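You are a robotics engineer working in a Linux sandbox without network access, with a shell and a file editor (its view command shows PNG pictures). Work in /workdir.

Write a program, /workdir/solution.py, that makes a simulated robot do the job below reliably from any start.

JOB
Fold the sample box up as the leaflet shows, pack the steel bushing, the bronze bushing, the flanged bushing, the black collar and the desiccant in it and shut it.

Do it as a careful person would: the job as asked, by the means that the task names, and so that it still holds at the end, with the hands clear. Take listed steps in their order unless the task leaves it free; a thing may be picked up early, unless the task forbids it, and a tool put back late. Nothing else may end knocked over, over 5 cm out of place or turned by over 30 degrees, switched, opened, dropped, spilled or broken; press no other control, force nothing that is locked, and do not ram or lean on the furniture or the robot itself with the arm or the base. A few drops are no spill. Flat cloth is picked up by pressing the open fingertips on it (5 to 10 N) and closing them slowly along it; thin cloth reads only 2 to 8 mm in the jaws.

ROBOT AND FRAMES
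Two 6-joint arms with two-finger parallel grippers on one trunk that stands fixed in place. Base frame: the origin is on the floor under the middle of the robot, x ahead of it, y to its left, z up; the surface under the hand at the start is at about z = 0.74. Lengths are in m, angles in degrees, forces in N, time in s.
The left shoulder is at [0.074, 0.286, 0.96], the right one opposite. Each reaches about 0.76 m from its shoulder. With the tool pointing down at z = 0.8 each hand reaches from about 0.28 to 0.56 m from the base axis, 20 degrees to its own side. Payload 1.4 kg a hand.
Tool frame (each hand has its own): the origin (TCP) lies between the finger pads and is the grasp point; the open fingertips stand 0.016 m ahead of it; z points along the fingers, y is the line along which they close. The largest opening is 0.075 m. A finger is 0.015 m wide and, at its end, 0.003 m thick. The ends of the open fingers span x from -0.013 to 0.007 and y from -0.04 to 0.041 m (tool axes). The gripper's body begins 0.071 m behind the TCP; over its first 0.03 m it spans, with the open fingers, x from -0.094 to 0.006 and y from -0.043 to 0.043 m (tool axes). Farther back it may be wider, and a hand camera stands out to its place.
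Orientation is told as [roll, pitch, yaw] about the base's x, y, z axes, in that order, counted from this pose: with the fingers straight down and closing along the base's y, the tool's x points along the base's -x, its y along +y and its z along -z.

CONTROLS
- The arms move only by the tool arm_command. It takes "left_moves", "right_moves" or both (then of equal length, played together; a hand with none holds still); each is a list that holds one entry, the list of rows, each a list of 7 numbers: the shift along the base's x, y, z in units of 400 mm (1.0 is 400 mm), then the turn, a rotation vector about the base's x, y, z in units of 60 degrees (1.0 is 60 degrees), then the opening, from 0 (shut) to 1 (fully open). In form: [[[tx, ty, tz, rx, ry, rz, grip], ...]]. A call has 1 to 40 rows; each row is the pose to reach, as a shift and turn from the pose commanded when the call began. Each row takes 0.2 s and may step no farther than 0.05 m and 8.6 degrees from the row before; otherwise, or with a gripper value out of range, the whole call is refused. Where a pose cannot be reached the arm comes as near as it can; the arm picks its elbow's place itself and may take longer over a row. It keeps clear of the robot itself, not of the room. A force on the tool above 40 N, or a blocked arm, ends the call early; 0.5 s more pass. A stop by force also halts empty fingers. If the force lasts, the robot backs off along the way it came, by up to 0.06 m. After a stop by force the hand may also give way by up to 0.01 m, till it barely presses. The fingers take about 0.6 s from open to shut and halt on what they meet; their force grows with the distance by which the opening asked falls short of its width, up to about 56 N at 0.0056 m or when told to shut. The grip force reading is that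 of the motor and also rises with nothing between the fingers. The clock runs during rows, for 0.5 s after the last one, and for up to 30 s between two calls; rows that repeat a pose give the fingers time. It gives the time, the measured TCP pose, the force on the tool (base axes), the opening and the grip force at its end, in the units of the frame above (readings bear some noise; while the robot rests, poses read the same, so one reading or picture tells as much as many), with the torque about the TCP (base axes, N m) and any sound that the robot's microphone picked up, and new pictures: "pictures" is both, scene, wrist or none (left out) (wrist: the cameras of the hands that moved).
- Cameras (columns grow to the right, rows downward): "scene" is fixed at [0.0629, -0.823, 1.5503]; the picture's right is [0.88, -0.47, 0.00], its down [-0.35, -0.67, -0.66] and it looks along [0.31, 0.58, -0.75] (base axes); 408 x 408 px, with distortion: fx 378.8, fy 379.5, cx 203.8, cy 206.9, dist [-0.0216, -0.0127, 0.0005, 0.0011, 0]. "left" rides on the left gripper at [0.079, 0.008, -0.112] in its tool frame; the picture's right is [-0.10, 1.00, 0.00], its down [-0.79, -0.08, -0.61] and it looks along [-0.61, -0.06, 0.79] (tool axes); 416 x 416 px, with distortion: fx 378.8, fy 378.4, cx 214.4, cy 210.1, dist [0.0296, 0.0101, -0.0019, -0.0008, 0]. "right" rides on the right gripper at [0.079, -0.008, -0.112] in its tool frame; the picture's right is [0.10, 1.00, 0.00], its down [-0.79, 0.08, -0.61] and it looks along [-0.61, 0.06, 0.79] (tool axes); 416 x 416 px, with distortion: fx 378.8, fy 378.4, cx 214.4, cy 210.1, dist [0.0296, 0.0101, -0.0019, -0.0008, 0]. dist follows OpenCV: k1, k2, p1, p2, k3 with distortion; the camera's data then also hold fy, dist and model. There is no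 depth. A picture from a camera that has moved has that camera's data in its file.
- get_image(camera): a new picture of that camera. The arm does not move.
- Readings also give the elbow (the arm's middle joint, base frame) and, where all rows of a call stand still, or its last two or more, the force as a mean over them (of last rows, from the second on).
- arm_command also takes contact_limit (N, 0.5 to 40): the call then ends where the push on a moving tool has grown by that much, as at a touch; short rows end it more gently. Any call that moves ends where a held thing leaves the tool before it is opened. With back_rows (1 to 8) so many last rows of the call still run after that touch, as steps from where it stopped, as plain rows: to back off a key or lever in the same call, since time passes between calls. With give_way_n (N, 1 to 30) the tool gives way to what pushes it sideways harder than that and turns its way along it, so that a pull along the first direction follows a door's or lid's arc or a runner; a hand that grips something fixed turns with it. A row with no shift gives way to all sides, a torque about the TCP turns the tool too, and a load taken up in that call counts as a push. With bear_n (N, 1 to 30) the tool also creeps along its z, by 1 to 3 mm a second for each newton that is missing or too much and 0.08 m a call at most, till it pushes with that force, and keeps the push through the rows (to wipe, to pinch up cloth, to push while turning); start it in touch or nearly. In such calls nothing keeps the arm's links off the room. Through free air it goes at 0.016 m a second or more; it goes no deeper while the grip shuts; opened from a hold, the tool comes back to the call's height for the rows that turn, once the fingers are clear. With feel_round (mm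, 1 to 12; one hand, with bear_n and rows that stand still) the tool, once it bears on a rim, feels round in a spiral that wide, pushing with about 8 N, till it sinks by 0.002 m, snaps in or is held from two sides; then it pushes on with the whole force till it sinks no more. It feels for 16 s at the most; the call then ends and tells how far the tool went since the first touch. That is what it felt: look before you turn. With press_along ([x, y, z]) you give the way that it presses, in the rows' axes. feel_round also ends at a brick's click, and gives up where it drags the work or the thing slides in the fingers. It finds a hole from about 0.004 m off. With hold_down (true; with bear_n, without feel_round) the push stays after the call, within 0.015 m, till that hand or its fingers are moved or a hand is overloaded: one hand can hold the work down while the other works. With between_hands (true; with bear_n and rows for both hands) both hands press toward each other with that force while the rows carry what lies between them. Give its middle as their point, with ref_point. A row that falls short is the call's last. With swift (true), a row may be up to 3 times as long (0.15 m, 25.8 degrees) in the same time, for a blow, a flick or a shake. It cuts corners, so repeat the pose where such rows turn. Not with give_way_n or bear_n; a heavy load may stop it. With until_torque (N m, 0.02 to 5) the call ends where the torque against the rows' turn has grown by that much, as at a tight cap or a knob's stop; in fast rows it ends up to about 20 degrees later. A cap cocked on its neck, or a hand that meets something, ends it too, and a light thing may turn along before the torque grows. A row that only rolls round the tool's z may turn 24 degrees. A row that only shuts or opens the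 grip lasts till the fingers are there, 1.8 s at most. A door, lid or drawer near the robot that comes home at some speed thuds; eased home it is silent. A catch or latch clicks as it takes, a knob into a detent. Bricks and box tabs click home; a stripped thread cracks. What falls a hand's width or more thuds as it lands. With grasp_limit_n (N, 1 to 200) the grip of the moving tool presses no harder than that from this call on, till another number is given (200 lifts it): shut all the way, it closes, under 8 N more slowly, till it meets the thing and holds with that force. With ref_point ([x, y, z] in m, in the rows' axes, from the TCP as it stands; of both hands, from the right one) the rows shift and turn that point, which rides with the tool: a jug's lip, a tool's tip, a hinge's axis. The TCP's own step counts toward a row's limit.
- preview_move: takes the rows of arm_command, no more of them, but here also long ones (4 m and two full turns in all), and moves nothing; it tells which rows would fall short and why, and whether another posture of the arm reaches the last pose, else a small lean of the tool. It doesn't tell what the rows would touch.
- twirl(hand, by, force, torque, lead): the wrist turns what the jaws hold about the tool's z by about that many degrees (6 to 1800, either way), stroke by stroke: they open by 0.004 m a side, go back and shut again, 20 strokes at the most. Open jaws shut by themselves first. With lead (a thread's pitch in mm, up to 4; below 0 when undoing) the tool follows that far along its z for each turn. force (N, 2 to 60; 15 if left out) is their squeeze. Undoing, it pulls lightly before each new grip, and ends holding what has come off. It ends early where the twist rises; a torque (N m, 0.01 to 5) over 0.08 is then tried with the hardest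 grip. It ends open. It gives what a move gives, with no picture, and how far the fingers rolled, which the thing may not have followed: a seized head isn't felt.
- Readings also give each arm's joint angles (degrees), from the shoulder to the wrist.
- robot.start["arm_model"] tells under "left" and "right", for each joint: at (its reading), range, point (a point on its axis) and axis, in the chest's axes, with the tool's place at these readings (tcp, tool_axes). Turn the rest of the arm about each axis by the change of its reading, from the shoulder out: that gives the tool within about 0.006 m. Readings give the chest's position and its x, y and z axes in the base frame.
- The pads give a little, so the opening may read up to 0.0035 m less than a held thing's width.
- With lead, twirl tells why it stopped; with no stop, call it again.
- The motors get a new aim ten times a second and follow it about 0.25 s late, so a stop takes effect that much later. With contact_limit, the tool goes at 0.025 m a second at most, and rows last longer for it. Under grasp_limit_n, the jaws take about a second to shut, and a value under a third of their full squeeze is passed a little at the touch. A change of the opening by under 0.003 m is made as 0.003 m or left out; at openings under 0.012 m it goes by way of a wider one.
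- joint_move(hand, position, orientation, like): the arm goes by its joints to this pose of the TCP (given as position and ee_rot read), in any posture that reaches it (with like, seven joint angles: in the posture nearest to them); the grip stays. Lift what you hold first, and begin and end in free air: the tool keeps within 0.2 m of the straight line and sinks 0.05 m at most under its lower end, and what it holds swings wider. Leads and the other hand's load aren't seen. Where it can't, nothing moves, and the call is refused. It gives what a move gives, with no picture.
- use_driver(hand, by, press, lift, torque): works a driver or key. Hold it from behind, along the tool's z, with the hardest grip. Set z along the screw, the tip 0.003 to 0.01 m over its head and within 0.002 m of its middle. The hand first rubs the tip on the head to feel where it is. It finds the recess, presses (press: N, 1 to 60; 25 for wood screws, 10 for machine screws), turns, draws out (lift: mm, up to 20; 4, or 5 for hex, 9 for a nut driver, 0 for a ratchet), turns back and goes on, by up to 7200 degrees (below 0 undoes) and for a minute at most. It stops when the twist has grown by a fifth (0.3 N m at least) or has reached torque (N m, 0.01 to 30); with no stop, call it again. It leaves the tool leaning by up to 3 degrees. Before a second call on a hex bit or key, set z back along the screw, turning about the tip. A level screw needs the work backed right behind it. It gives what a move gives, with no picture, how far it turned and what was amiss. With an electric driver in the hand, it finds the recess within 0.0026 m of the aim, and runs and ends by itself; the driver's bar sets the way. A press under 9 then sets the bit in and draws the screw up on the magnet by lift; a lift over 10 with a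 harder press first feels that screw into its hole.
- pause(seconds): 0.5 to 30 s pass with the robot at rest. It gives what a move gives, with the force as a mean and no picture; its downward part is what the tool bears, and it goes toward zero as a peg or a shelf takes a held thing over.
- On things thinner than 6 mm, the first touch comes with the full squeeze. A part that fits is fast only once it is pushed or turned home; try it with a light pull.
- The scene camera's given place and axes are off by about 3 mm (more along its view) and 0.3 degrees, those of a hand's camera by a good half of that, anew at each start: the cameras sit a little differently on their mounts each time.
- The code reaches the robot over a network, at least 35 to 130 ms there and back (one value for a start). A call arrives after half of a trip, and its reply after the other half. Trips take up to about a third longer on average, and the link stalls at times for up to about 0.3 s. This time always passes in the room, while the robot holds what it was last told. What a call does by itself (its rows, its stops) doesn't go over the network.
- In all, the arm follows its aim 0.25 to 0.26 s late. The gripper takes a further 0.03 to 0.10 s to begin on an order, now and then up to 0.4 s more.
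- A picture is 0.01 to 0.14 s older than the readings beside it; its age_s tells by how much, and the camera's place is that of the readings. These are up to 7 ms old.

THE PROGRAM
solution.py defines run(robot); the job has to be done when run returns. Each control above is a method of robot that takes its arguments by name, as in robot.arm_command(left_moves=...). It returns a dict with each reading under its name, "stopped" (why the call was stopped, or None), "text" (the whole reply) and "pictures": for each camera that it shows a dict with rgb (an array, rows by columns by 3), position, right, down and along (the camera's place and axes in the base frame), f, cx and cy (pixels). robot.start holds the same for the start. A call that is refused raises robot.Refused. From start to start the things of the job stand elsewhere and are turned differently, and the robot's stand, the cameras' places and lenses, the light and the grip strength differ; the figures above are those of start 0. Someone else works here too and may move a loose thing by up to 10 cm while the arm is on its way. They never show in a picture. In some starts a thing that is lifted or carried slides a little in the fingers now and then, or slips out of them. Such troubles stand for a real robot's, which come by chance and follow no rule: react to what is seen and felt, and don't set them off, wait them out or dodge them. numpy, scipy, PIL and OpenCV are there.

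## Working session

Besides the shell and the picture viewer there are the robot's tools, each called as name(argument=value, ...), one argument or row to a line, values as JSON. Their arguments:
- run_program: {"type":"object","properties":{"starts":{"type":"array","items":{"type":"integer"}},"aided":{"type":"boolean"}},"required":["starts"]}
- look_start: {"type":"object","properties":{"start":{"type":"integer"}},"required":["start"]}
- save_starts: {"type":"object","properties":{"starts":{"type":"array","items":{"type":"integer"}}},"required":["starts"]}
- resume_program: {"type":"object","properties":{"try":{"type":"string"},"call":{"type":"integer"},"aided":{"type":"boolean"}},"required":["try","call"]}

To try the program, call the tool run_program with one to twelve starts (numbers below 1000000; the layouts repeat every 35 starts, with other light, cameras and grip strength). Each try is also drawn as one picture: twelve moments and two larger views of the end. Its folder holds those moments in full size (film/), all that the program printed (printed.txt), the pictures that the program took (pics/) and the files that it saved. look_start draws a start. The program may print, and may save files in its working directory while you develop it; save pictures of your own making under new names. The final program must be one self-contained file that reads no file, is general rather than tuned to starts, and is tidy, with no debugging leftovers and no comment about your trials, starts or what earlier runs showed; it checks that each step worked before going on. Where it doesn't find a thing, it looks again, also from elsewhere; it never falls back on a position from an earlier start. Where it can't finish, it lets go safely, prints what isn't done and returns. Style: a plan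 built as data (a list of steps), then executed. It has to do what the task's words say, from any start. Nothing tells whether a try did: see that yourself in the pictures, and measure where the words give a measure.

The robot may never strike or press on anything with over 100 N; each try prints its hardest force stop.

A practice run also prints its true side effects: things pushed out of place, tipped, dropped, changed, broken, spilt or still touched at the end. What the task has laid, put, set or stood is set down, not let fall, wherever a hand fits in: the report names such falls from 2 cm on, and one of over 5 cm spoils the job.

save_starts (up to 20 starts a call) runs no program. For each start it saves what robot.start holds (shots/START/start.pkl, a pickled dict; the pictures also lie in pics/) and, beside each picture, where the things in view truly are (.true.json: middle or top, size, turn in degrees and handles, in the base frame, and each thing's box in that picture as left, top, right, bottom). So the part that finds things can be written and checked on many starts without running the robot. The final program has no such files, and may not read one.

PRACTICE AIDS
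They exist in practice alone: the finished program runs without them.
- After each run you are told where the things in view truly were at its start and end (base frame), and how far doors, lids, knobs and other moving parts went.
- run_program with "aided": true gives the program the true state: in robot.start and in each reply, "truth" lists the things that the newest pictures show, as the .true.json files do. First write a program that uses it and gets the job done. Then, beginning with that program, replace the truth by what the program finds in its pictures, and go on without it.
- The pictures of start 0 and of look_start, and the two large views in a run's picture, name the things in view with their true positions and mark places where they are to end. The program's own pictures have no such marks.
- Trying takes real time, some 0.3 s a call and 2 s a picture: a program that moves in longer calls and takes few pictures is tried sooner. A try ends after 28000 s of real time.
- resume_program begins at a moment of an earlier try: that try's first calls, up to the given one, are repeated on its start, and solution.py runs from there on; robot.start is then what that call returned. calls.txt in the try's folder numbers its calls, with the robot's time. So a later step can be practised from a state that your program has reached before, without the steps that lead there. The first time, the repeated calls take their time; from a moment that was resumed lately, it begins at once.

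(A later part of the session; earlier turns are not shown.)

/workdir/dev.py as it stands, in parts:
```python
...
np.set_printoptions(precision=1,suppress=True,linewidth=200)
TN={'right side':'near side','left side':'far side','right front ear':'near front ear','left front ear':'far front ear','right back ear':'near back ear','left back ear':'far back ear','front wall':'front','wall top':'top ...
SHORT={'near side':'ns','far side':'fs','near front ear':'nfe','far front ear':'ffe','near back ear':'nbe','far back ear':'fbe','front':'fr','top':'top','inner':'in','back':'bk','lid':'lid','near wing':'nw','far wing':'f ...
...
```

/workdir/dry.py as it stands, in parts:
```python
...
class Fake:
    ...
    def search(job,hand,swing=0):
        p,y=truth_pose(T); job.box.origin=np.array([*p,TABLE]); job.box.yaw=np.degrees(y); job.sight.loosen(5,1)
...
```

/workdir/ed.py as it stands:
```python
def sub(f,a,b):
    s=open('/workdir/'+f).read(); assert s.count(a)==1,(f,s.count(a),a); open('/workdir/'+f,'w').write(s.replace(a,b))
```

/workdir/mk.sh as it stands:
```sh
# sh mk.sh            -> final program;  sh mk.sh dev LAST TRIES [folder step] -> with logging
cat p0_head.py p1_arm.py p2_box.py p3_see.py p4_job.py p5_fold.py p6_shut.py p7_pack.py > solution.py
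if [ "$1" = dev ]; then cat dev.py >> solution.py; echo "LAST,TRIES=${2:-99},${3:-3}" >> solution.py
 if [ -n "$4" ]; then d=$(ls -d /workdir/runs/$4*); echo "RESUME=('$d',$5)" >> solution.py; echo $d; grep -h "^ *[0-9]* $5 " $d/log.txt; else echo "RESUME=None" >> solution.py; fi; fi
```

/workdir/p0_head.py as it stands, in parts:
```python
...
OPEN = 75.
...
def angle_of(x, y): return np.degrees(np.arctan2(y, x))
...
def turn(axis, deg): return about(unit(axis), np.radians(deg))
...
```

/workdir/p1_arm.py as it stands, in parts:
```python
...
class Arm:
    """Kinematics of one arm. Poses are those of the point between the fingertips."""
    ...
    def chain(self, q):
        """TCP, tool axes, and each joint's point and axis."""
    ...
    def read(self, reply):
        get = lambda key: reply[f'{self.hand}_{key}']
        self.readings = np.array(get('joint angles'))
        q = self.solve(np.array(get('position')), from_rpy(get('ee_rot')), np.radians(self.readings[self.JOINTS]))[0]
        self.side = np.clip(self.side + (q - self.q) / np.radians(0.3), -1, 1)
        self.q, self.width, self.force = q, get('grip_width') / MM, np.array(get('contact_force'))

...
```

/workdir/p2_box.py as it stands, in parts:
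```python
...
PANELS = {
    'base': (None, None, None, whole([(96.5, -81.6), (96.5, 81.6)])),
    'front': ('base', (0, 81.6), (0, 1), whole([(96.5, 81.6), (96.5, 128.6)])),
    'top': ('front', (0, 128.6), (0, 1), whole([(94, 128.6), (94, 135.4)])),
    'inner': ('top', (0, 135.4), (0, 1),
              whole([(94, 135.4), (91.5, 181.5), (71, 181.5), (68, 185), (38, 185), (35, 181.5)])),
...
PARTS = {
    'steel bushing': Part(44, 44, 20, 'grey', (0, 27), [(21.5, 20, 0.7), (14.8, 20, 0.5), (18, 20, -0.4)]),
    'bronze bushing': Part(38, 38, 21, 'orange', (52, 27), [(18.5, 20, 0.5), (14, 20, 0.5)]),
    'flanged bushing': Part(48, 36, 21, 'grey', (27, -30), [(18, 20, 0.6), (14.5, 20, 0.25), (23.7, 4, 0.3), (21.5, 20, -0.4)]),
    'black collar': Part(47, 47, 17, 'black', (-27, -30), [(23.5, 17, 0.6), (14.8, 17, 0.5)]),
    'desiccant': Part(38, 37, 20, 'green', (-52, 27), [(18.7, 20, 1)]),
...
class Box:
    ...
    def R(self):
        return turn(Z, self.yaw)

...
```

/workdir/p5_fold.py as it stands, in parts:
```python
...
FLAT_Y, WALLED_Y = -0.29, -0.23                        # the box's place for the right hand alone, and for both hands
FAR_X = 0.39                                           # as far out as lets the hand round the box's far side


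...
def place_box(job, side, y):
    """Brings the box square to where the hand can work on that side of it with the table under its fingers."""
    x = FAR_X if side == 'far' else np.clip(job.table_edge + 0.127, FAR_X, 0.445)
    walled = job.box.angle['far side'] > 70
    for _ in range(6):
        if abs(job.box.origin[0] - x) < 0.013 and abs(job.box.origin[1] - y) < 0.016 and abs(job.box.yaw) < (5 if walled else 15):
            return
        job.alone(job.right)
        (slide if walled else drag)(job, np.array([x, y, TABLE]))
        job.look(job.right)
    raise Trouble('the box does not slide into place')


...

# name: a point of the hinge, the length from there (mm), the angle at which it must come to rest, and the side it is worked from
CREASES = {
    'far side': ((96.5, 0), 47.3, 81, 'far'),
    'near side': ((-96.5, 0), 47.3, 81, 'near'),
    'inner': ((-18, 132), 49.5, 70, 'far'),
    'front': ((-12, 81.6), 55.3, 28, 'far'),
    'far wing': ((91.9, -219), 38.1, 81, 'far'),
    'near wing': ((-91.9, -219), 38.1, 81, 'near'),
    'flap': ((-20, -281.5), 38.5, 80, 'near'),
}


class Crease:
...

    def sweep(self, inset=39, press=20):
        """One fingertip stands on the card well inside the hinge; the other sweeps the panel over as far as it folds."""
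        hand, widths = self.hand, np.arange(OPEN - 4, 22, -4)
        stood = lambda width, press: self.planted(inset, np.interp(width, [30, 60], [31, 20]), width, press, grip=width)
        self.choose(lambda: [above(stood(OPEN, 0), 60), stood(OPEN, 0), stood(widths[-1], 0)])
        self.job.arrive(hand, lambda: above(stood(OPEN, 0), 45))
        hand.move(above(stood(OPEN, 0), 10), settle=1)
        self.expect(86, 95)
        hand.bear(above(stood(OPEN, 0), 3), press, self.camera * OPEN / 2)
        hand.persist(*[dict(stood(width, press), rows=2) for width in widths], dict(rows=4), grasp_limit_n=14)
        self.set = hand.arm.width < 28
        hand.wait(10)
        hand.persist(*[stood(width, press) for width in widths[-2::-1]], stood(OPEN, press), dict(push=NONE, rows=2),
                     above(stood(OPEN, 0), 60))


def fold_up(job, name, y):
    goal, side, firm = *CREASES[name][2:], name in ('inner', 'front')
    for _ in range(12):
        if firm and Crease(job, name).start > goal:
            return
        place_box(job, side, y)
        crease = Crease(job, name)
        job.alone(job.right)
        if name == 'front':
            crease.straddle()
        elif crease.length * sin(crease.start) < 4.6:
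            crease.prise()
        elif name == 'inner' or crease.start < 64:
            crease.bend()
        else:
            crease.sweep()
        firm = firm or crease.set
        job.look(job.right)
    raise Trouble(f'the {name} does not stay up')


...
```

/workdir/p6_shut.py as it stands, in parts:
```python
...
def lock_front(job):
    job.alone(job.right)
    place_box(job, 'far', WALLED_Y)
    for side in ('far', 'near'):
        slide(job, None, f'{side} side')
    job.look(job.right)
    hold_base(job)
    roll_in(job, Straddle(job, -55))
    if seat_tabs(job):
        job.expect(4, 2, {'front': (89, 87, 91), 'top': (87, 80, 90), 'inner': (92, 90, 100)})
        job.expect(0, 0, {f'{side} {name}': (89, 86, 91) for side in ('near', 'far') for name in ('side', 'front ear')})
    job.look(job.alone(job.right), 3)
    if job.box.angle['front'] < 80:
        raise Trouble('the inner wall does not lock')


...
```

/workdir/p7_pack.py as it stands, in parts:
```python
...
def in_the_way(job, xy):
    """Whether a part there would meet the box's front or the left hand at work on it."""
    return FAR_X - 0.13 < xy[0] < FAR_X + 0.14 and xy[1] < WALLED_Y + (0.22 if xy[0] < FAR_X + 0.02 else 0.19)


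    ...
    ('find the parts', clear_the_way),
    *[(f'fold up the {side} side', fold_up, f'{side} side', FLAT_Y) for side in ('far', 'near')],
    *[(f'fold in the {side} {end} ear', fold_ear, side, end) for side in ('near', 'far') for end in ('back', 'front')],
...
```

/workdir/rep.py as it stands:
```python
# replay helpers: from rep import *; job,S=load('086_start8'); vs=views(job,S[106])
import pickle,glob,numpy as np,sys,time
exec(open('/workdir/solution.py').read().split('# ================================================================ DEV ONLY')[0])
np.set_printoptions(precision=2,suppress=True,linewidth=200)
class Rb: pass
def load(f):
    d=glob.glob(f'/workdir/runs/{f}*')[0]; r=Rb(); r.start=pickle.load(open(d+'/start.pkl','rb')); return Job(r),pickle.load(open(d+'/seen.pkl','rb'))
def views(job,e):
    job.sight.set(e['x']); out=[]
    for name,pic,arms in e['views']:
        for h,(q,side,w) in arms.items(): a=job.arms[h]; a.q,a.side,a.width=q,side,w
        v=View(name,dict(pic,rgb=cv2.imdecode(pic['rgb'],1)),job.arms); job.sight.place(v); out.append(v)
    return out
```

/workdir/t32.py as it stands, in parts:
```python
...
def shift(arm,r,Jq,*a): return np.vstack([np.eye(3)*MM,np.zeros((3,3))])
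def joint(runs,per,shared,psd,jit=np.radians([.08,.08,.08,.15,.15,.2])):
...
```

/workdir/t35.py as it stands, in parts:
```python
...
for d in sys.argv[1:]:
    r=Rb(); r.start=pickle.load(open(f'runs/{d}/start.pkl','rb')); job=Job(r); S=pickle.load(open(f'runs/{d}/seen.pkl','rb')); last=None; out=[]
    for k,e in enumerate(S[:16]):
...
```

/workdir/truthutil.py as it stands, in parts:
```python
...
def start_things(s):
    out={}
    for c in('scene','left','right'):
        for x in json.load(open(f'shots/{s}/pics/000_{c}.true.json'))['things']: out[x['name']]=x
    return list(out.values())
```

```bash
cd /workdir; cat > t36.py <<'E'
from rep import *
import re
for d in sys.argv[1:]:
    r=Rb(); r.start=pickle.load(open(f'runs/{d}/start.pkl','rb')); arm=Arm(r.start,'right'); J={n:(st,a) for n,st,a in pickle.load(open(f'runs/{d}/joint.pkl','rb'))}
    L=open(f'runs/{d}/trace.txt').read().splitlines(); steps=[(int(l.split()[0]),' '.join(l.split()[2:-2])) for l in open(f'runs/{d}/log.txt') if re.match(r' *\d+ \d+ .* call',l)]
    for i,l in enumerate(L):
        if 'sweep' in l and float(re.search(r' w([\d.]+)',l)[1])<32:
            n,t=map(int,l.split()[:2]); name=[s for tt,s in steps if tt<=t][-1].replace('fold up the ','').replace(' call','').strip(); name=[k for k in CREASES if name.startswith(k)][0]
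            key={'far side':'fs','near side':'ns','far wing':'fw','near wing':'nw','flap':'fl'}[name]
            ang=lambda l:int((re.search(' '+key+r'=(-?\d+)',l) or [0,0])[1])
            a=J[n][1]['right']; w=float(re.search(r' w([\d.]+)',l)[1]); R=arm.chain(a['q']+a['offset'])[1]
            yaw=float(re.search(r'\|-?\d+ -?\d+ (\S+)',l)[1]); out=np.array([*PANELS[name][2],0.]); y=turn(Z,-yaw)@R[:,1]; y*=np.sign(y@out)
            h=np.array([*CREASES[name][0],1.5]); o=a['tip']+y*w/2-h; p=a['tip']-y*w/2-h
            est=angle_of(o@out,o[2])-np.degrees(np.arcsin(1.5/np.hypot(o@out,o[2])))
            print(d[4:],key,'w%.1f'%w,re.search(r' g\S+',l)[0],'plant %.1f %.1f roll %.0f outer %.1f %.1f est %.0f'%(p@out,p[2],angle_of(y@out,y[2]),o@out,o[2],est),'true',ang(l),'rest',ang(L[min(i+4,len(L)-1)]),re.search(r'\[[^\]]*\] \|',l)[0])
E
python3 t36.py 090_start{43,2,4,7,19,34} | cut -c1-125
```

```text
start43 fs w22.6  g1 plant -41.6 -2.6 roll 32 outer -22.4 9.3 est 154 true 123 rest 75 [4 0 7] |
start43 fs w24.5  g1 plant -42.8 -3.3 roll 32 outer -21.9 9.6 est 153 true 130 rest 77 [ 4 -2 10] |
start43 ns w23.2  g4 plant -34.2 -2.7 roll 33 outer -14.8 10.0 est 141 true 136 rest 81 [-4 -2 20] |
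start43 ns w23.2  g4 plant -34.4 -2.5 roll 33 outer -15.0 10.1 est 141 true 137 rest 82 [-2 -1 20] |
start43 ns w23.2  g4 plant -34.4 -2.5 roll 33 outer -15.0 10.2 est 141 true 136 rest 82 [-2 -2 21] |
start43 ns w23.2  g4 plant -35.2 -2.4 roll 33 outer -15.8 10.3 est 142 true 137 rest 82 [-1 -2 19] |
start43 ns w23.2  g3 plant -34.9 -2.4 roll 33 outer -15.5 10.3 est 142 true 137 rest 82 [-3 -1 20] |
start43 ns w22.9  g4 plant -34.3 -2.2 roll 34 outer -15.2 10.4 est 141 true 137 rest 82 [-3 -1 20] |
start43 ns w23.2  g4 plant -34.6 -2.3 roll 33 outer -15.1 10.4 est 141 true 136 rest 82 [-4 -2 20] |
start43 ns w22.6  g4 plant -34.0 -2.3 roll 33 outer -15.1 10.2 est 141 true 136 rest 82 [-2 -1 21] |
start43 ns w23.2  g4 plant -34.5 -2.4 roll 33 outer -15.1 10.3 est 141 true 137 rest 82 [-3 -1 20] |
start43 ns w23.2  g4 plant -35.2 -2.0 roll 33 outer -15.8 10.6 est 141 true 136 rest 82 [-3  0 20] |
start43 ns w23.6  g3 plant -34.9 -1.9 roll 33 outer -15.1 10.9 est 139 true 137 rest 82 [-3 -1 21] |
start43 ns w31.0  g1 plant -35.1 1.3 roll 31 outer -8.5 17.2 est 112 true 117 rest 82 [0 0 2] |
start43 ns w23.2  g0 plant -37.2 -2.3 roll 32 outer -17.5 10.1 est 146 true 112 rest 82 [-4 -3 21] |
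start43 nw w24.8  g0 plant -37.4 -1.6 roll 32 outer -16.4 11.7 est 140 true 139 rest 83 [-4  0 22] |
start43 fl w24.5  g0 plant -36.4 0.3 roll 32 outer -15.6 13.3 est 136 true 136 rest 81 [ 0 -1 23] |
start43 fw w24.5  g0 plant -43.1 -1.7 roll 32 outer -22.3 11.3 est 150 true 134 rest 82 [ 5 -2  8] |
start2 fs w22.8  g4 plant -41.4 -3.1 roll 32 outer -22.0 9.0 est 154 true 137 rest 82 [ 2 -2 10] |
start2 ns w22.4  g4 plant -33.9 -2.4 roll 33 outer -15.2 9.9 est 142 true 136 rest 81 [-2  0 19] |
start2 ns w23.4  g4 plant -34.0 -3.1 roll 33 outer -14.5 9.8 est 141 true 136 rest 81 [-2 -2 19] |
start2 ns w22.8  g3 plant -34.3 -2.7 roll 33 outer -15.3 9.8 est 143 true 136 rest 81 [-2 -2 19] |
start2 nw w23.8  g0 plant -36.7 -1.1 roll 33 outer -16.6 11.7 est 141 true 140 rest 83 [-4  0 21] |
start2 fl w24.8  g0 plant -38.4 0.5 roll 32 outer -17.3 13.6 est 138 true 140 rest 83 [ 0 -1 25] |
start2 fw w24.4  g2 plant -40.3 -1.6 roll 32 outer -19.6 11.4 est 146 true 133 rest 79 [ 5 -1  8] |
start2 fw w24.8  g2 plant -40.0 -1.9 roll 32 outer -19.0 11.3 est 145 true 135 rest 81 [ 6 -1  7] |
start2 fw w24.8  g1 plant -42.2 -1.7 roll 32 outer -21.1 11.4 est 148 true 138 rest 82 [ 4 -1  7] |
start4 fs w24.3  g2 plant -44.4 -4.5 roll 31 outer -23.6 8.1 est 158 true 128 rest 76 [ 4 -2  7] |
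start4 ns w23.9  g3 plant -35.3 -3.2 roll 33 outer -15.3 9.9 est 142 true 136 rest 81 [-2 -1 21] |
start4 ns w22.8  g3 plant -34.4 -3.1 roll 34 outer -15.4 9.5 est 144 true 136 rest 81 [-2 -1 20] |
start4 ns w23.2  g4 plant -35.0 -3.2 roll 33 outer -15.6 9.6 est 144 true 136 rest 81 [-1 -2 20] |
start4 ns w23.9  g1 plant -34.3 -3.1 roll 33 outer -14.4 10.1 est 140 true 135 rest 81 [-3 -2 19] |
start4 ns w22.4  g3 plant -34.2 -3.1 roll 33 outer -15.5 9.2 est 144 true 136 rest 81 [-2 -1 21] |
start4 ns w24.7  g3 plant -36.3 -2.9 roll 33 outer -15.6 10.6 est 141 true 136 rest 81 [-2  0 20] |
start4 ns w24.7  g3 plant -36.3 -3.1 roll 33 outer -15.6 10.5 est 142 true 136 rest 81 [-2 -1 22] |
start4 ns w22.4  g3 plant -34.5 -2.6 roll 33 outer -15.8 9.7 est 144 true 136 rest 81 [ 0 -1 20] |
start4 ns w24.3  g2 plant -35.9 -3.0 roll 33 outer -15.5 10.4 est 142 true 135 rest 81 [-2 -1 21] |
start4 ns w24.3  g0 plant -35.0 -2.6 roll 33 outer -14.8 10.8 est 139 true 135 rest 81 [-3 -1 20] |
start4 ns w22.8  g4 plant -34.8 -2.6 roll 33 outer -15.8 9.9 est 143 true 137 rest 82 [-2 -1 20] |
start4 ns w23.2  g4 plant -35.0 -2.5 roll 33 outer -15.6 10.3 est 142 true 137 rest 82 [-2  0 20] |
start4 ns w23.2  g4 plant -34.7 -2.5 roll 33 outer -15.3 10.3 est 141 true 137 rest 82 [-1 -1 22] |
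start4 ns w23.9  g1 plant -35.5 -2.3 roll 33 outer -15.6 10.8 est 141 true 134 rest 82 [-2 -1 22] |
start4 ns w22.8  g4 plant -34.9 -2.1 roll 33 outer -15.9 10.4 est 142 true 137 rest 82 [-2 -1 20] |
start4 ns w23.9  g0 plant -34.8 -2.6 roll 33 outer -14.8 10.6 est 140 true 134 rest 82 [-2 -1 21] |
start4 ns w24.3  g3 plant -35.7 -2.4 roll 33 outer -15.4 11.0 est 140 true 136 rest 82 [-3  0 21] |
start4 ns w30.8  g0 plant -35.5 -0.5 roll 32 outer -9.3 15.7 est 116 true 116 rest 82 [1 0 0] |
start4 ns w23.6  g0 plant -37.1 -2.3 roll 33 outer -17.3 10.5 est 145 true 109 rest 82 [-4 -2 21] |
start7 fs w24.5  g1 plant -43.9 -3.5 roll 31 outer -23.0 9.3 est 155 true 134 rest 79 [ 4 -2  8] |
start7 ns w23.5  g4 plant -34.1 -3.7 roll 33 outer -14.4 9.3 est 142 true 136 rest 81 [-4  0 20] |
start7 nw w23.5  g0 plant -35.7 -2.0 roll 33 outer -15.9 10.8 est 141 true 139 rest 83 [-5  0 20] |
start7 fl w23.7  g0 plant -36.6 -0.5 roll 32 outer -16.5 12.1 est 140 true 138 rest 82 [ 0 -1 24] |
start7 fw w24.4  g1 plant -42.1 -2.6 roll 32 outer -21.4 10.2 est 151 true 134 rest 79 [4 0 9] |
start7 fw w24.3  g0 plant -43.3 -2.5 roll 32 outer -22.6 10.3 est 152 true 132 rest 79 [ 4 -1  9] |
start7 fw w24.0  g1 plant -43.0 -3.2 roll 32 outer -22.6 9.4 est 154 true 130 rest 79 [4 0 9] |
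start7 fw w23.8  g1 plant -40.3 -2.2 roll 32 outer -20.2 10.6 est 149 true 128 rest 79 [ 5 -2  8] |
start7 fw w24.2  g0 plant -40.6 -2.4 roll 32 outer -20.2 10.5 est 149 true 131 rest 79 [4 0 8] |
start7 fw w23.5  g0 plant -40.7 -2.7 roll 32 outer -20.9 9.9 est 151 true 130 rest 79 [4 0 7] |
start7 fw w23.4  g0 plant -40.5 -2.5 roll 32 outer -20.7 9.9 est 151 true 128 rest 79 [ 4 -1  6] |
start7 fw w23.4  g0 plant -41.0 -2.8 roll 32 outer -21.2 9.7 est 152 true 127 rest 79 [ 4 -1  8] |
start7 fw w23.7  g1 plant -41.8 -2.7 roll 32 outer -21.7 9.8 est 152 true 130 rest 79 [ 4 -1  9] |
start7 fw w23.5  g1 plant -41.5 -2.6 roll 32 outer -21.6 9.8 est 152 true 132 rest 79 [ 3  0 10] |
start7 fw w23.6  g1 plant -42.8 -2.8 roll 32 outer -22.8 9.6 est 154 true 132 rest 79 [ 3 -1 10] |
start7 fw w23.8  g0 plant -39.6 -2.4 roll 32 outer -19.5 10.4 est 148 true 129 rest 79 [5 0 7] |
start7 fw w24.0  g0 plant -40.9 -2.2 roll 32 outer -20.6 10.7 est 149 true 130 rest 79 [5 0 7] |
start7 fw w23.8  g0 plant -40.1 -2.6 roll 32 outer -20.0 10.1 est 149 true 129 rest 79 [ 5 -1  7] |
start7 fw w23.7  g0 plant -40.8 -2.4 roll 32 outer -20.7 10.2 est 150 true 132 rest 79 [4 0 8] |
start7 fw w23.9  g0 plant -41.1 -2.6 roll 32 outer -20.8 10.1 est 150 true 132 rest 79 [ 4 -1  7] |
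start7 fw w24.4  g1 plant -42.5 -2.5 roll 32 outer -21.8 10.4 est 151 true 132 rest 79 [ 3 -1  9] |
start7 fw w24.4  g0 plant -42.7 -2.6 roll 32 outer -22.0 10.3 est 151 true 132 rest 79 [ 3  0 10] |
start7 fw w23.5  g0 plant -41.5 -2.9 roll 32 outer -21.5 9.4 est 153 true 130 rest 79 [4 0 9] |
start7 fw w24.0  g1 plant -42.2 -2.0 roll 32 outer -21.8 10.6 est 150 true 131 rest 79 [ 1  1 12] |
start7 fw w23.4  g0 plant -38.5 -2.0 roll 32 outer -18.7 10.6 est 147 true 127 rest 79 [ 4 -1  6] |
start7 fw w23.6  g0 plant -38.7 -1.9 roll 32 outer -18.7 10.7 est 146 true 129 rest 79 [5 0 7] |
start7 fw w23.7  g0 plant -39.8 -2.0 roll 32 outer -19.7 10.5 est 148 true 130 rest 79 [6 0 8] |
start7 fw w23.4  g1 plant -39.2 -2.2 roll 32 outer -19.3 10.2 est 148 true 130 rest 79 [4 0 7] |
start7 fw w23.6  g1 plant -39.9 -2.5 roll 32 outer -19.9 10.0 est 149 true 131 rest 79 [5 0 8] |
start7 fw w24.4  g0 plant -42.1 -2.3 roll 32 outer -21.4 10.5 est 150 true 130 rest 79 [ 3  0 10] |
start7 fw w23.8  g1 plant -41.5 -3.0 roll 32 outer -21.2 9.5 est 152 true 129 rest 79 [4 1 9] |
start7 fw w23.4  g0 plant -42.0 -2.9 roll 32 outer -22.1 9.4 est 153 true 127 rest 79 [ 3  0 10] |
start7 fw w23.9  g2 plant -43.1 -2.9 roll 32 outer -22.8 9.7 est 153 true 132 rest 79 [ 3  0 13] |
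start7 fw w23.6  g0 plant -38.8 -2.5 roll 32 outer -18.9 10.1 est 148 true 128 rest 79 [ 6 -1  6] |
start7 fw w23.4  g0 plant -39.1 -2.3 roll 32 outer -19.3 10.2 est 148 true 128 rest 79 [ 5 -1  7] |
start19 fs w22.5  g2 plant -42.2 -4.4 roll 32 outer -23.1 7.4 est 159 true 130 rest 79 [ 5 -3  6] |
start19 ns w22.5  g4 plant -34.2 -3.6 roll 33 outer -15.3 8.7 est 145 true 136 rest 81 [-3 -1 20] |
start34 fs w24.8  g4 plant -42.9 -2.8 roll 32 outer -21.9 10.3 est 151 true 136 rest 82 [ 4 -2  9] |
start34 ns w24.5  g0 plant -36.1 -3.0 roll 33 outer -15.5 10.2 est 142 true 132 rest 81 [-4 -2 19] |
start34 nw w24.1  g0 plant -37.0 -3.9 roll 32 outer -16.6 9.1 est 147 true 136 rest 84 [-4  1 20] |
```

```bash
cd /workdir; cat truthutil.py; cat > t37.py <<'E'
from rep import *
from truthutil import *
rows=[]
for s in range(35):
    d={x['name']:x for x in start_things(s)} if isinstance(start_things(s),list) else start_things(s)
    for n in PARTS:
        if n in d: rows.append((s,n[:5],*d[n]['centre'][:2]))
print([(s,n,round(x,3),round(y,3)) for s,n,x,y in rows if y<0.01])
A=np.array([r[2:] for r in rows]); print(len(A),A.min(0),A.max(0)); r=np.hypot(A[:,0]-0.06,A[:,1]-0.3); print([(rows[k][:2],r[k].round(3),A[k]) for k in np.argsort(-r)[:10]])
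E
python3 t37.py
```

```text
import json,numpy as np
def truth_pose(things):
    d={x['name']:x for x in things}; c=np.array(d['sample box']['centre'])
    A=[];B=[]
    M={'back wall':[0,-.1053],'front wall':[0,.1053],'right side':[-.1202,0],'left side':[.1202,0],'wall top':[0,.1322],'inner wall':[0,.1585],'right back ear':[-.12,-.1047],'right front ear':[-.12,.1074],'left front ear':[.12,.1074],'left back ear':[.12,-.1047],'lid':[0,-.2051],'right lid wing':[-.1101,-.2083]}
    A.append([0,0]);B.append(c[:2])
    for k,v in M.items():
        if 'sample box '+k in d: A.append(v);B.append(d['sample box '+k]['centre'][:2])
    A=np.array(A)@[1,1j];B=np.array(B)@[1,1j]
    r=np.sum((B-B.mean())*np.conj(A-A.mean()));r/=abs(r);t=B.mean()-r*A.mean()
    return np.array([t.real,t.imag]),np.angle(r)
def start_things(s):
    out={}
    for c in('scene','left','right'):
        for x in json.load(open(f'shots/{s}/pics/000_{c}.true.json'))['things']: out[x['name']]=x
    return list(out.values())
[(0, 'bronz', 0.49, -0.059), (0, 'flang', 0.338, 0.009), (0, 'desic', 0.666, -0.082), (3, 'black', 0.676, -0.057), (4, 'flang', 0.617, -0.09), (4, 'black', 0.461, 0.009), (8, 'steel', 0.562, -0.028), (8, 'black', 0.444, -0.042), (14, 'flang', 0.387, -0.01), (17, 'bronz', 0.538, 0.007), (17, 'black', 0.65, 0.0), (19, 'steel', 0.631, -0.086), (19, 'flang', 0.53, -0.014), (24, 'black', 0.525, 0.004), (26, 'steel', 0.442, -0.012), (27, 'steel', 0.501, -0.007), (32, 'black', 0.588, -0.007), (33, 'bronz', 0.411, -0.073), (33, 'black', 0.305, -0.048), (34, 'steel', 0.327, -0.066), (34, 'flang', 0.53, 0.003), (34, 'black', 0.578, -0.077)]
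172 [ 0.26 -0.09] [0.72 0.37]
[((0, 'desic'), np.float64(0.716), array([ 0.67, -0.08])), ((3, 'black'), np.float64(0.712), array([ 0.68, -0.06])), ((8, 'flang'), np.float64(0.693), array([0.7 , 0.03])), ((19, 'steel'), np.float64(0.689), array([ 0.63, -0.09])), ((19, 'desic'), np.float64(0.684), array([0.7 , 0.06])), ((4, 'flang'), np.float64(0.68), array([ 0.62, -0.09])), ((25, 'black'), np.float64(0.674), array([0.68, 0.04])), ((34, 'desic'), np.float64(0.669), array([0.67, 0.01])), ((20, 'desic'), np.float64(0.664), array([0.72, 0.21])), ((17, 'black'), np.float64(0.662), array([0.65, 0.  ]))]
```

```bash
cd /workdir; cat > e.py <<'E'
from ed import sub
f='p5_fold.py'
sub(f,'''FAR_X = 0.39                                           # as far out as lets the hand round the box's far side
''','''FAR_X = 0.39                                           # as far out as lets the right hand round the box's far side
LOCK_X = 0.41                                          # as far in as keeps the left hand off the trunk at the front wall
''')
sub(f,'''    """Brings the box square to where the hand can work on that side of it with the table under its fingers."""
    x = FAR_X if side == 'far' else np.clip(job.table_edge + 0.127, FAR_X, 0.445)
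''','''    """Brings the box square to where a hand can work on that side of it with the table under its fingers."""
    far, front = FAR_X + job.right.arm.shift[0], min(LOCK_X + job.left.arm.shift[0], job.table_edge + 0.21)
    x = {'far': far, 'near': np.clip(job.table_edge + 0.127, far, 0.445), 'front': front}[side]
''')
sub(f,'''# name: a point of the hinge, the length from there (mm), the angle at which it must come to rest, and the side it is worked from
CREASES = {
    'far side': ((96.5, 0), 47.3, 81, 'far'),
    'near side': ((-96.5, 0), 47.3, 81, 'near'),
    'inner': ((-18, 132), 49.5, 70, 'far'),
    'front': ((-12, 81.6), 55.3, 28, 'far'),
    'far wing': ((91.9, -219), 38.1, 81, 'far'),
    'near wing': ((-91.9, -219), 38.1, 81, 'near'),
    'flap': ((-20, -281.5), 38.5, 80, 'near'),
}''','''# name: a point of the hinge, the length from there (mm), the angle at which it must come to rest,
# the side it is worked from, and the jaws' opening (mm) at the end of a first sweep
CREASES = {
    'far side': ((96.5, 0), 47.3, 81, 'far', 18),
    'near side': ((-96.5, 0), 47.3, 81, 'near', 20),
    'inner': ((-18, 132), 49.5, 70, 'far', 0),
    'front': ((-12, 81.6), 55.3, 28, 'far', 0),
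    'far wing': ((91.9, -219), 38.1, 84, 'far', 16),
    'near wing': ((-91.9, -219), 38.1, 84, 'near', 18),
    'flap': ((-20, -281.5), 38.5, 80, 'near', 23),
}''')
sub(f,"def sweep(self, inset=39, press=20):","def sweep(self, least, inset=39, press=20):")
sub(f,"sweeps the panel over as far as it folds.","sweeps the panel far over, till the jaws are that narrow.")
sub(f,"np.arange(OPEN - 4, 22, -4)","np.arange(least, OPEN - 3, 4)[::-1]")
sub(f,"self.set = hand.arm.width < 28","self.set = hand.arm.width < least + 5")
sub(f,"goal, side, firm = *CREASES[name][2:], name in ('inner', 'front')","goal, side, least, firm = *CREASES[name][2:], name in ('inner', 'front')")
sub(f,"""            crease.sweep()
""","""            crease.sweep(least)
            goal, least = goal - 0.5, max(9, least - 3)
""")
f='p6_shut.py'
sub(f,"""    place_box(job, 'far', WALLED_Y)
    for side in""","""    place_box(job, 'front', WALLED_Y)
    for side in""")
sub(f,"""        place_box(job, 'far', WALLED_Y)
        start = max(0""","""        place_box(job, 'far', WALLED_Y)
        start = max(0""")
sub('p7_pack.py',"xy[0] < FAR_X + 0.14 and","xy[0] < FAR_X + 0.15 and")
E
python3 e.py; sh mk.sh; time python3 dry.py 4 8 2>&1 | tail -8; cat dry.py | head -60
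```

```text
4 done t1459 n582 p63 cpu12
   carry black collar left 0 [0.52 0.12] True
   reach (0, 1) 16 18
   carry flanged bushing left 49 [ 0.46 -0.06] True
8 done t1498 n603 p65 cpu14
import sys,pickle,time
for f in 'p0_head p1_arm p2_box p3_see p4_job p5_fold p6_shut p7_pack'.split(): exec(compile(open(f+'.py').read(),f,'exec'))
from truthutil import *
class Fake:
    class Refused(Exception): pass
    def __init__(s,n):
        s.start=pickle.load(open(f'shots/{n}/start.pkl','rb')); s.a={h:Arm(s.start,h) for h in PARK}; s.cmd={h:a.chain(a.q)[:2] for h,a in s.a.items()}; s.w={h:75 for h in PARK}; s.t=0; s.n=0; s.pics=0
    def reply(s):
        r=dict(stopped=None,heard='click'); s.n+=1
        for h,a in s.a.items():
            p,R=a.chain(a.q)[:2]; q=np.zeros(7); q[Arm.JOINTS]=np.degrees(a.q)
            r.update({h+'_position':p,h+'_ee_rot':to_rpy(R),h+'_joint angles':q,h+'_grip_width':max(9,s.w[h])*MM,h+'_contact_force':[0,0,0]})
        return r
    def go(s,h,p,R):
        a=s.a[h]; q=a.solve(p,R,a.q)[0]; a.q=q
    def arm_command(s,**k):
        h='left' if 'left_moves' in k else 'right'; p0,R0=s.cmd[h]
        for row in k[h+'_moves'][0]:
            s.cmd[h]=p0+np.array(row[:3])*0.4,Rot.from_rotvec(np.radians(np.array(row[3:6])*60)).as_matrix()@R0; s.go(h,*s.cmd[h]); s.w[h]=row[6]*75; s.t+=0.2
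        s.t+=0.7; return s.reply()
    def joint_move(s,hand,position,orientation,like): s.cmd[hand]=np.array(position),from_rpy(orientation); s.go(hand,*s.cmd[hand]); return s.reply()
    def pause(s,seconds): s.t+=seconds; return s.reply()
_choose=Hand.choose
def ch(hand,options,poses):
    o,n=_choose(hand,options,poses); m=len(poses(o))
    if n<m or V: print('   reach',o,n,m)
    return o,n
Hand.choose=ch
_init=Trouble.__init__
def ini(s,*a):
    import traceback
    _init(s,*a[:1]); print('   !!',a[0],'/'.join('%s:%d'%(x.name,x.lineno) for x in traceback.extract_stack()[-7:-1]), np.degrees(job.right.arm.q).round())
Trouble.__init__=ini
V=len(sys.argv)==2
for n in map(int,sys.argv[1:]):
    T=start_things(n); P={x['name']:np.array(x['centre'][:2]) for x in T if x['name'] in PARTS}
    for k in PARTS: P.setdefault(k,np.array([0.3,0.4]))
    def search(job,hand,swing=0):
        p,y=truth_pose(T); job.box.origin=np.array([*p,TABLE]); job.box.yaw=np.degrees(y); job.sight.loosen(5,1)
    def view(job,name): job.robot.pics+=1; return job.first_views[name]
    Job.search=search; Job.view=view; Job.digest=lambda j,v:True; Sight.find_fingertips=lambda s,v:0
    if not V: Job.look=lambda j,h,c=2:0
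    def pinch(h,f,lo,hi,what): h.jaws((lo+hi)/2,f)
    Hand.pinch=pinch
    Job.sight_part=lambda j,h,name,xy,floor=0:P[name]
    Job.spot_parts=lambda j,v,names,floor=TABLE:{k:P[k] for k in names if (np.abs(j.box.local([*P[k],TABLE])[:2])<(95,80)).all()==(floor>TABLE)}
    if '_carry' not in globals(): _carry=carry
    def carry(job,name,hand,pick,place,goal,floor=0):
        j=Hand.jaws
        def jaws(h,w,f=None):
            if f is None: P[name]=goal
            j(h,w,f)
        Hand.jaws=jaws; ok=_carry(job,name,hand,pick,place,goal,floor); Hand.jaws=j; tilt=np.degrees(np.arccos(-pick['R'][2,2]))
        if V or not ok or tilt>35 or not job.box.angle['far side']: print('   carry',name,hand.name,'%.0f'%tilt,goal.round(2),ok)
        return ok
    r=Fake(n); job=Job(r); t=time.time()
    for k,(title,step,*a) in enumerate(PLAN):
        if V: print(k,title,'t%d n%d p%d cpu%d'%(r.t,r.n,r.pics,time.time()-t))
        try: step(job,*a)
        except Trouble as e: print(n,title,'TROUBLE',e); break
real	0m27.950s
user	0m27.963s
sys	0m0.097s
```

```bash
cd /workdir; sh mk.sh dev 99 3
```

```text
(no output)
```

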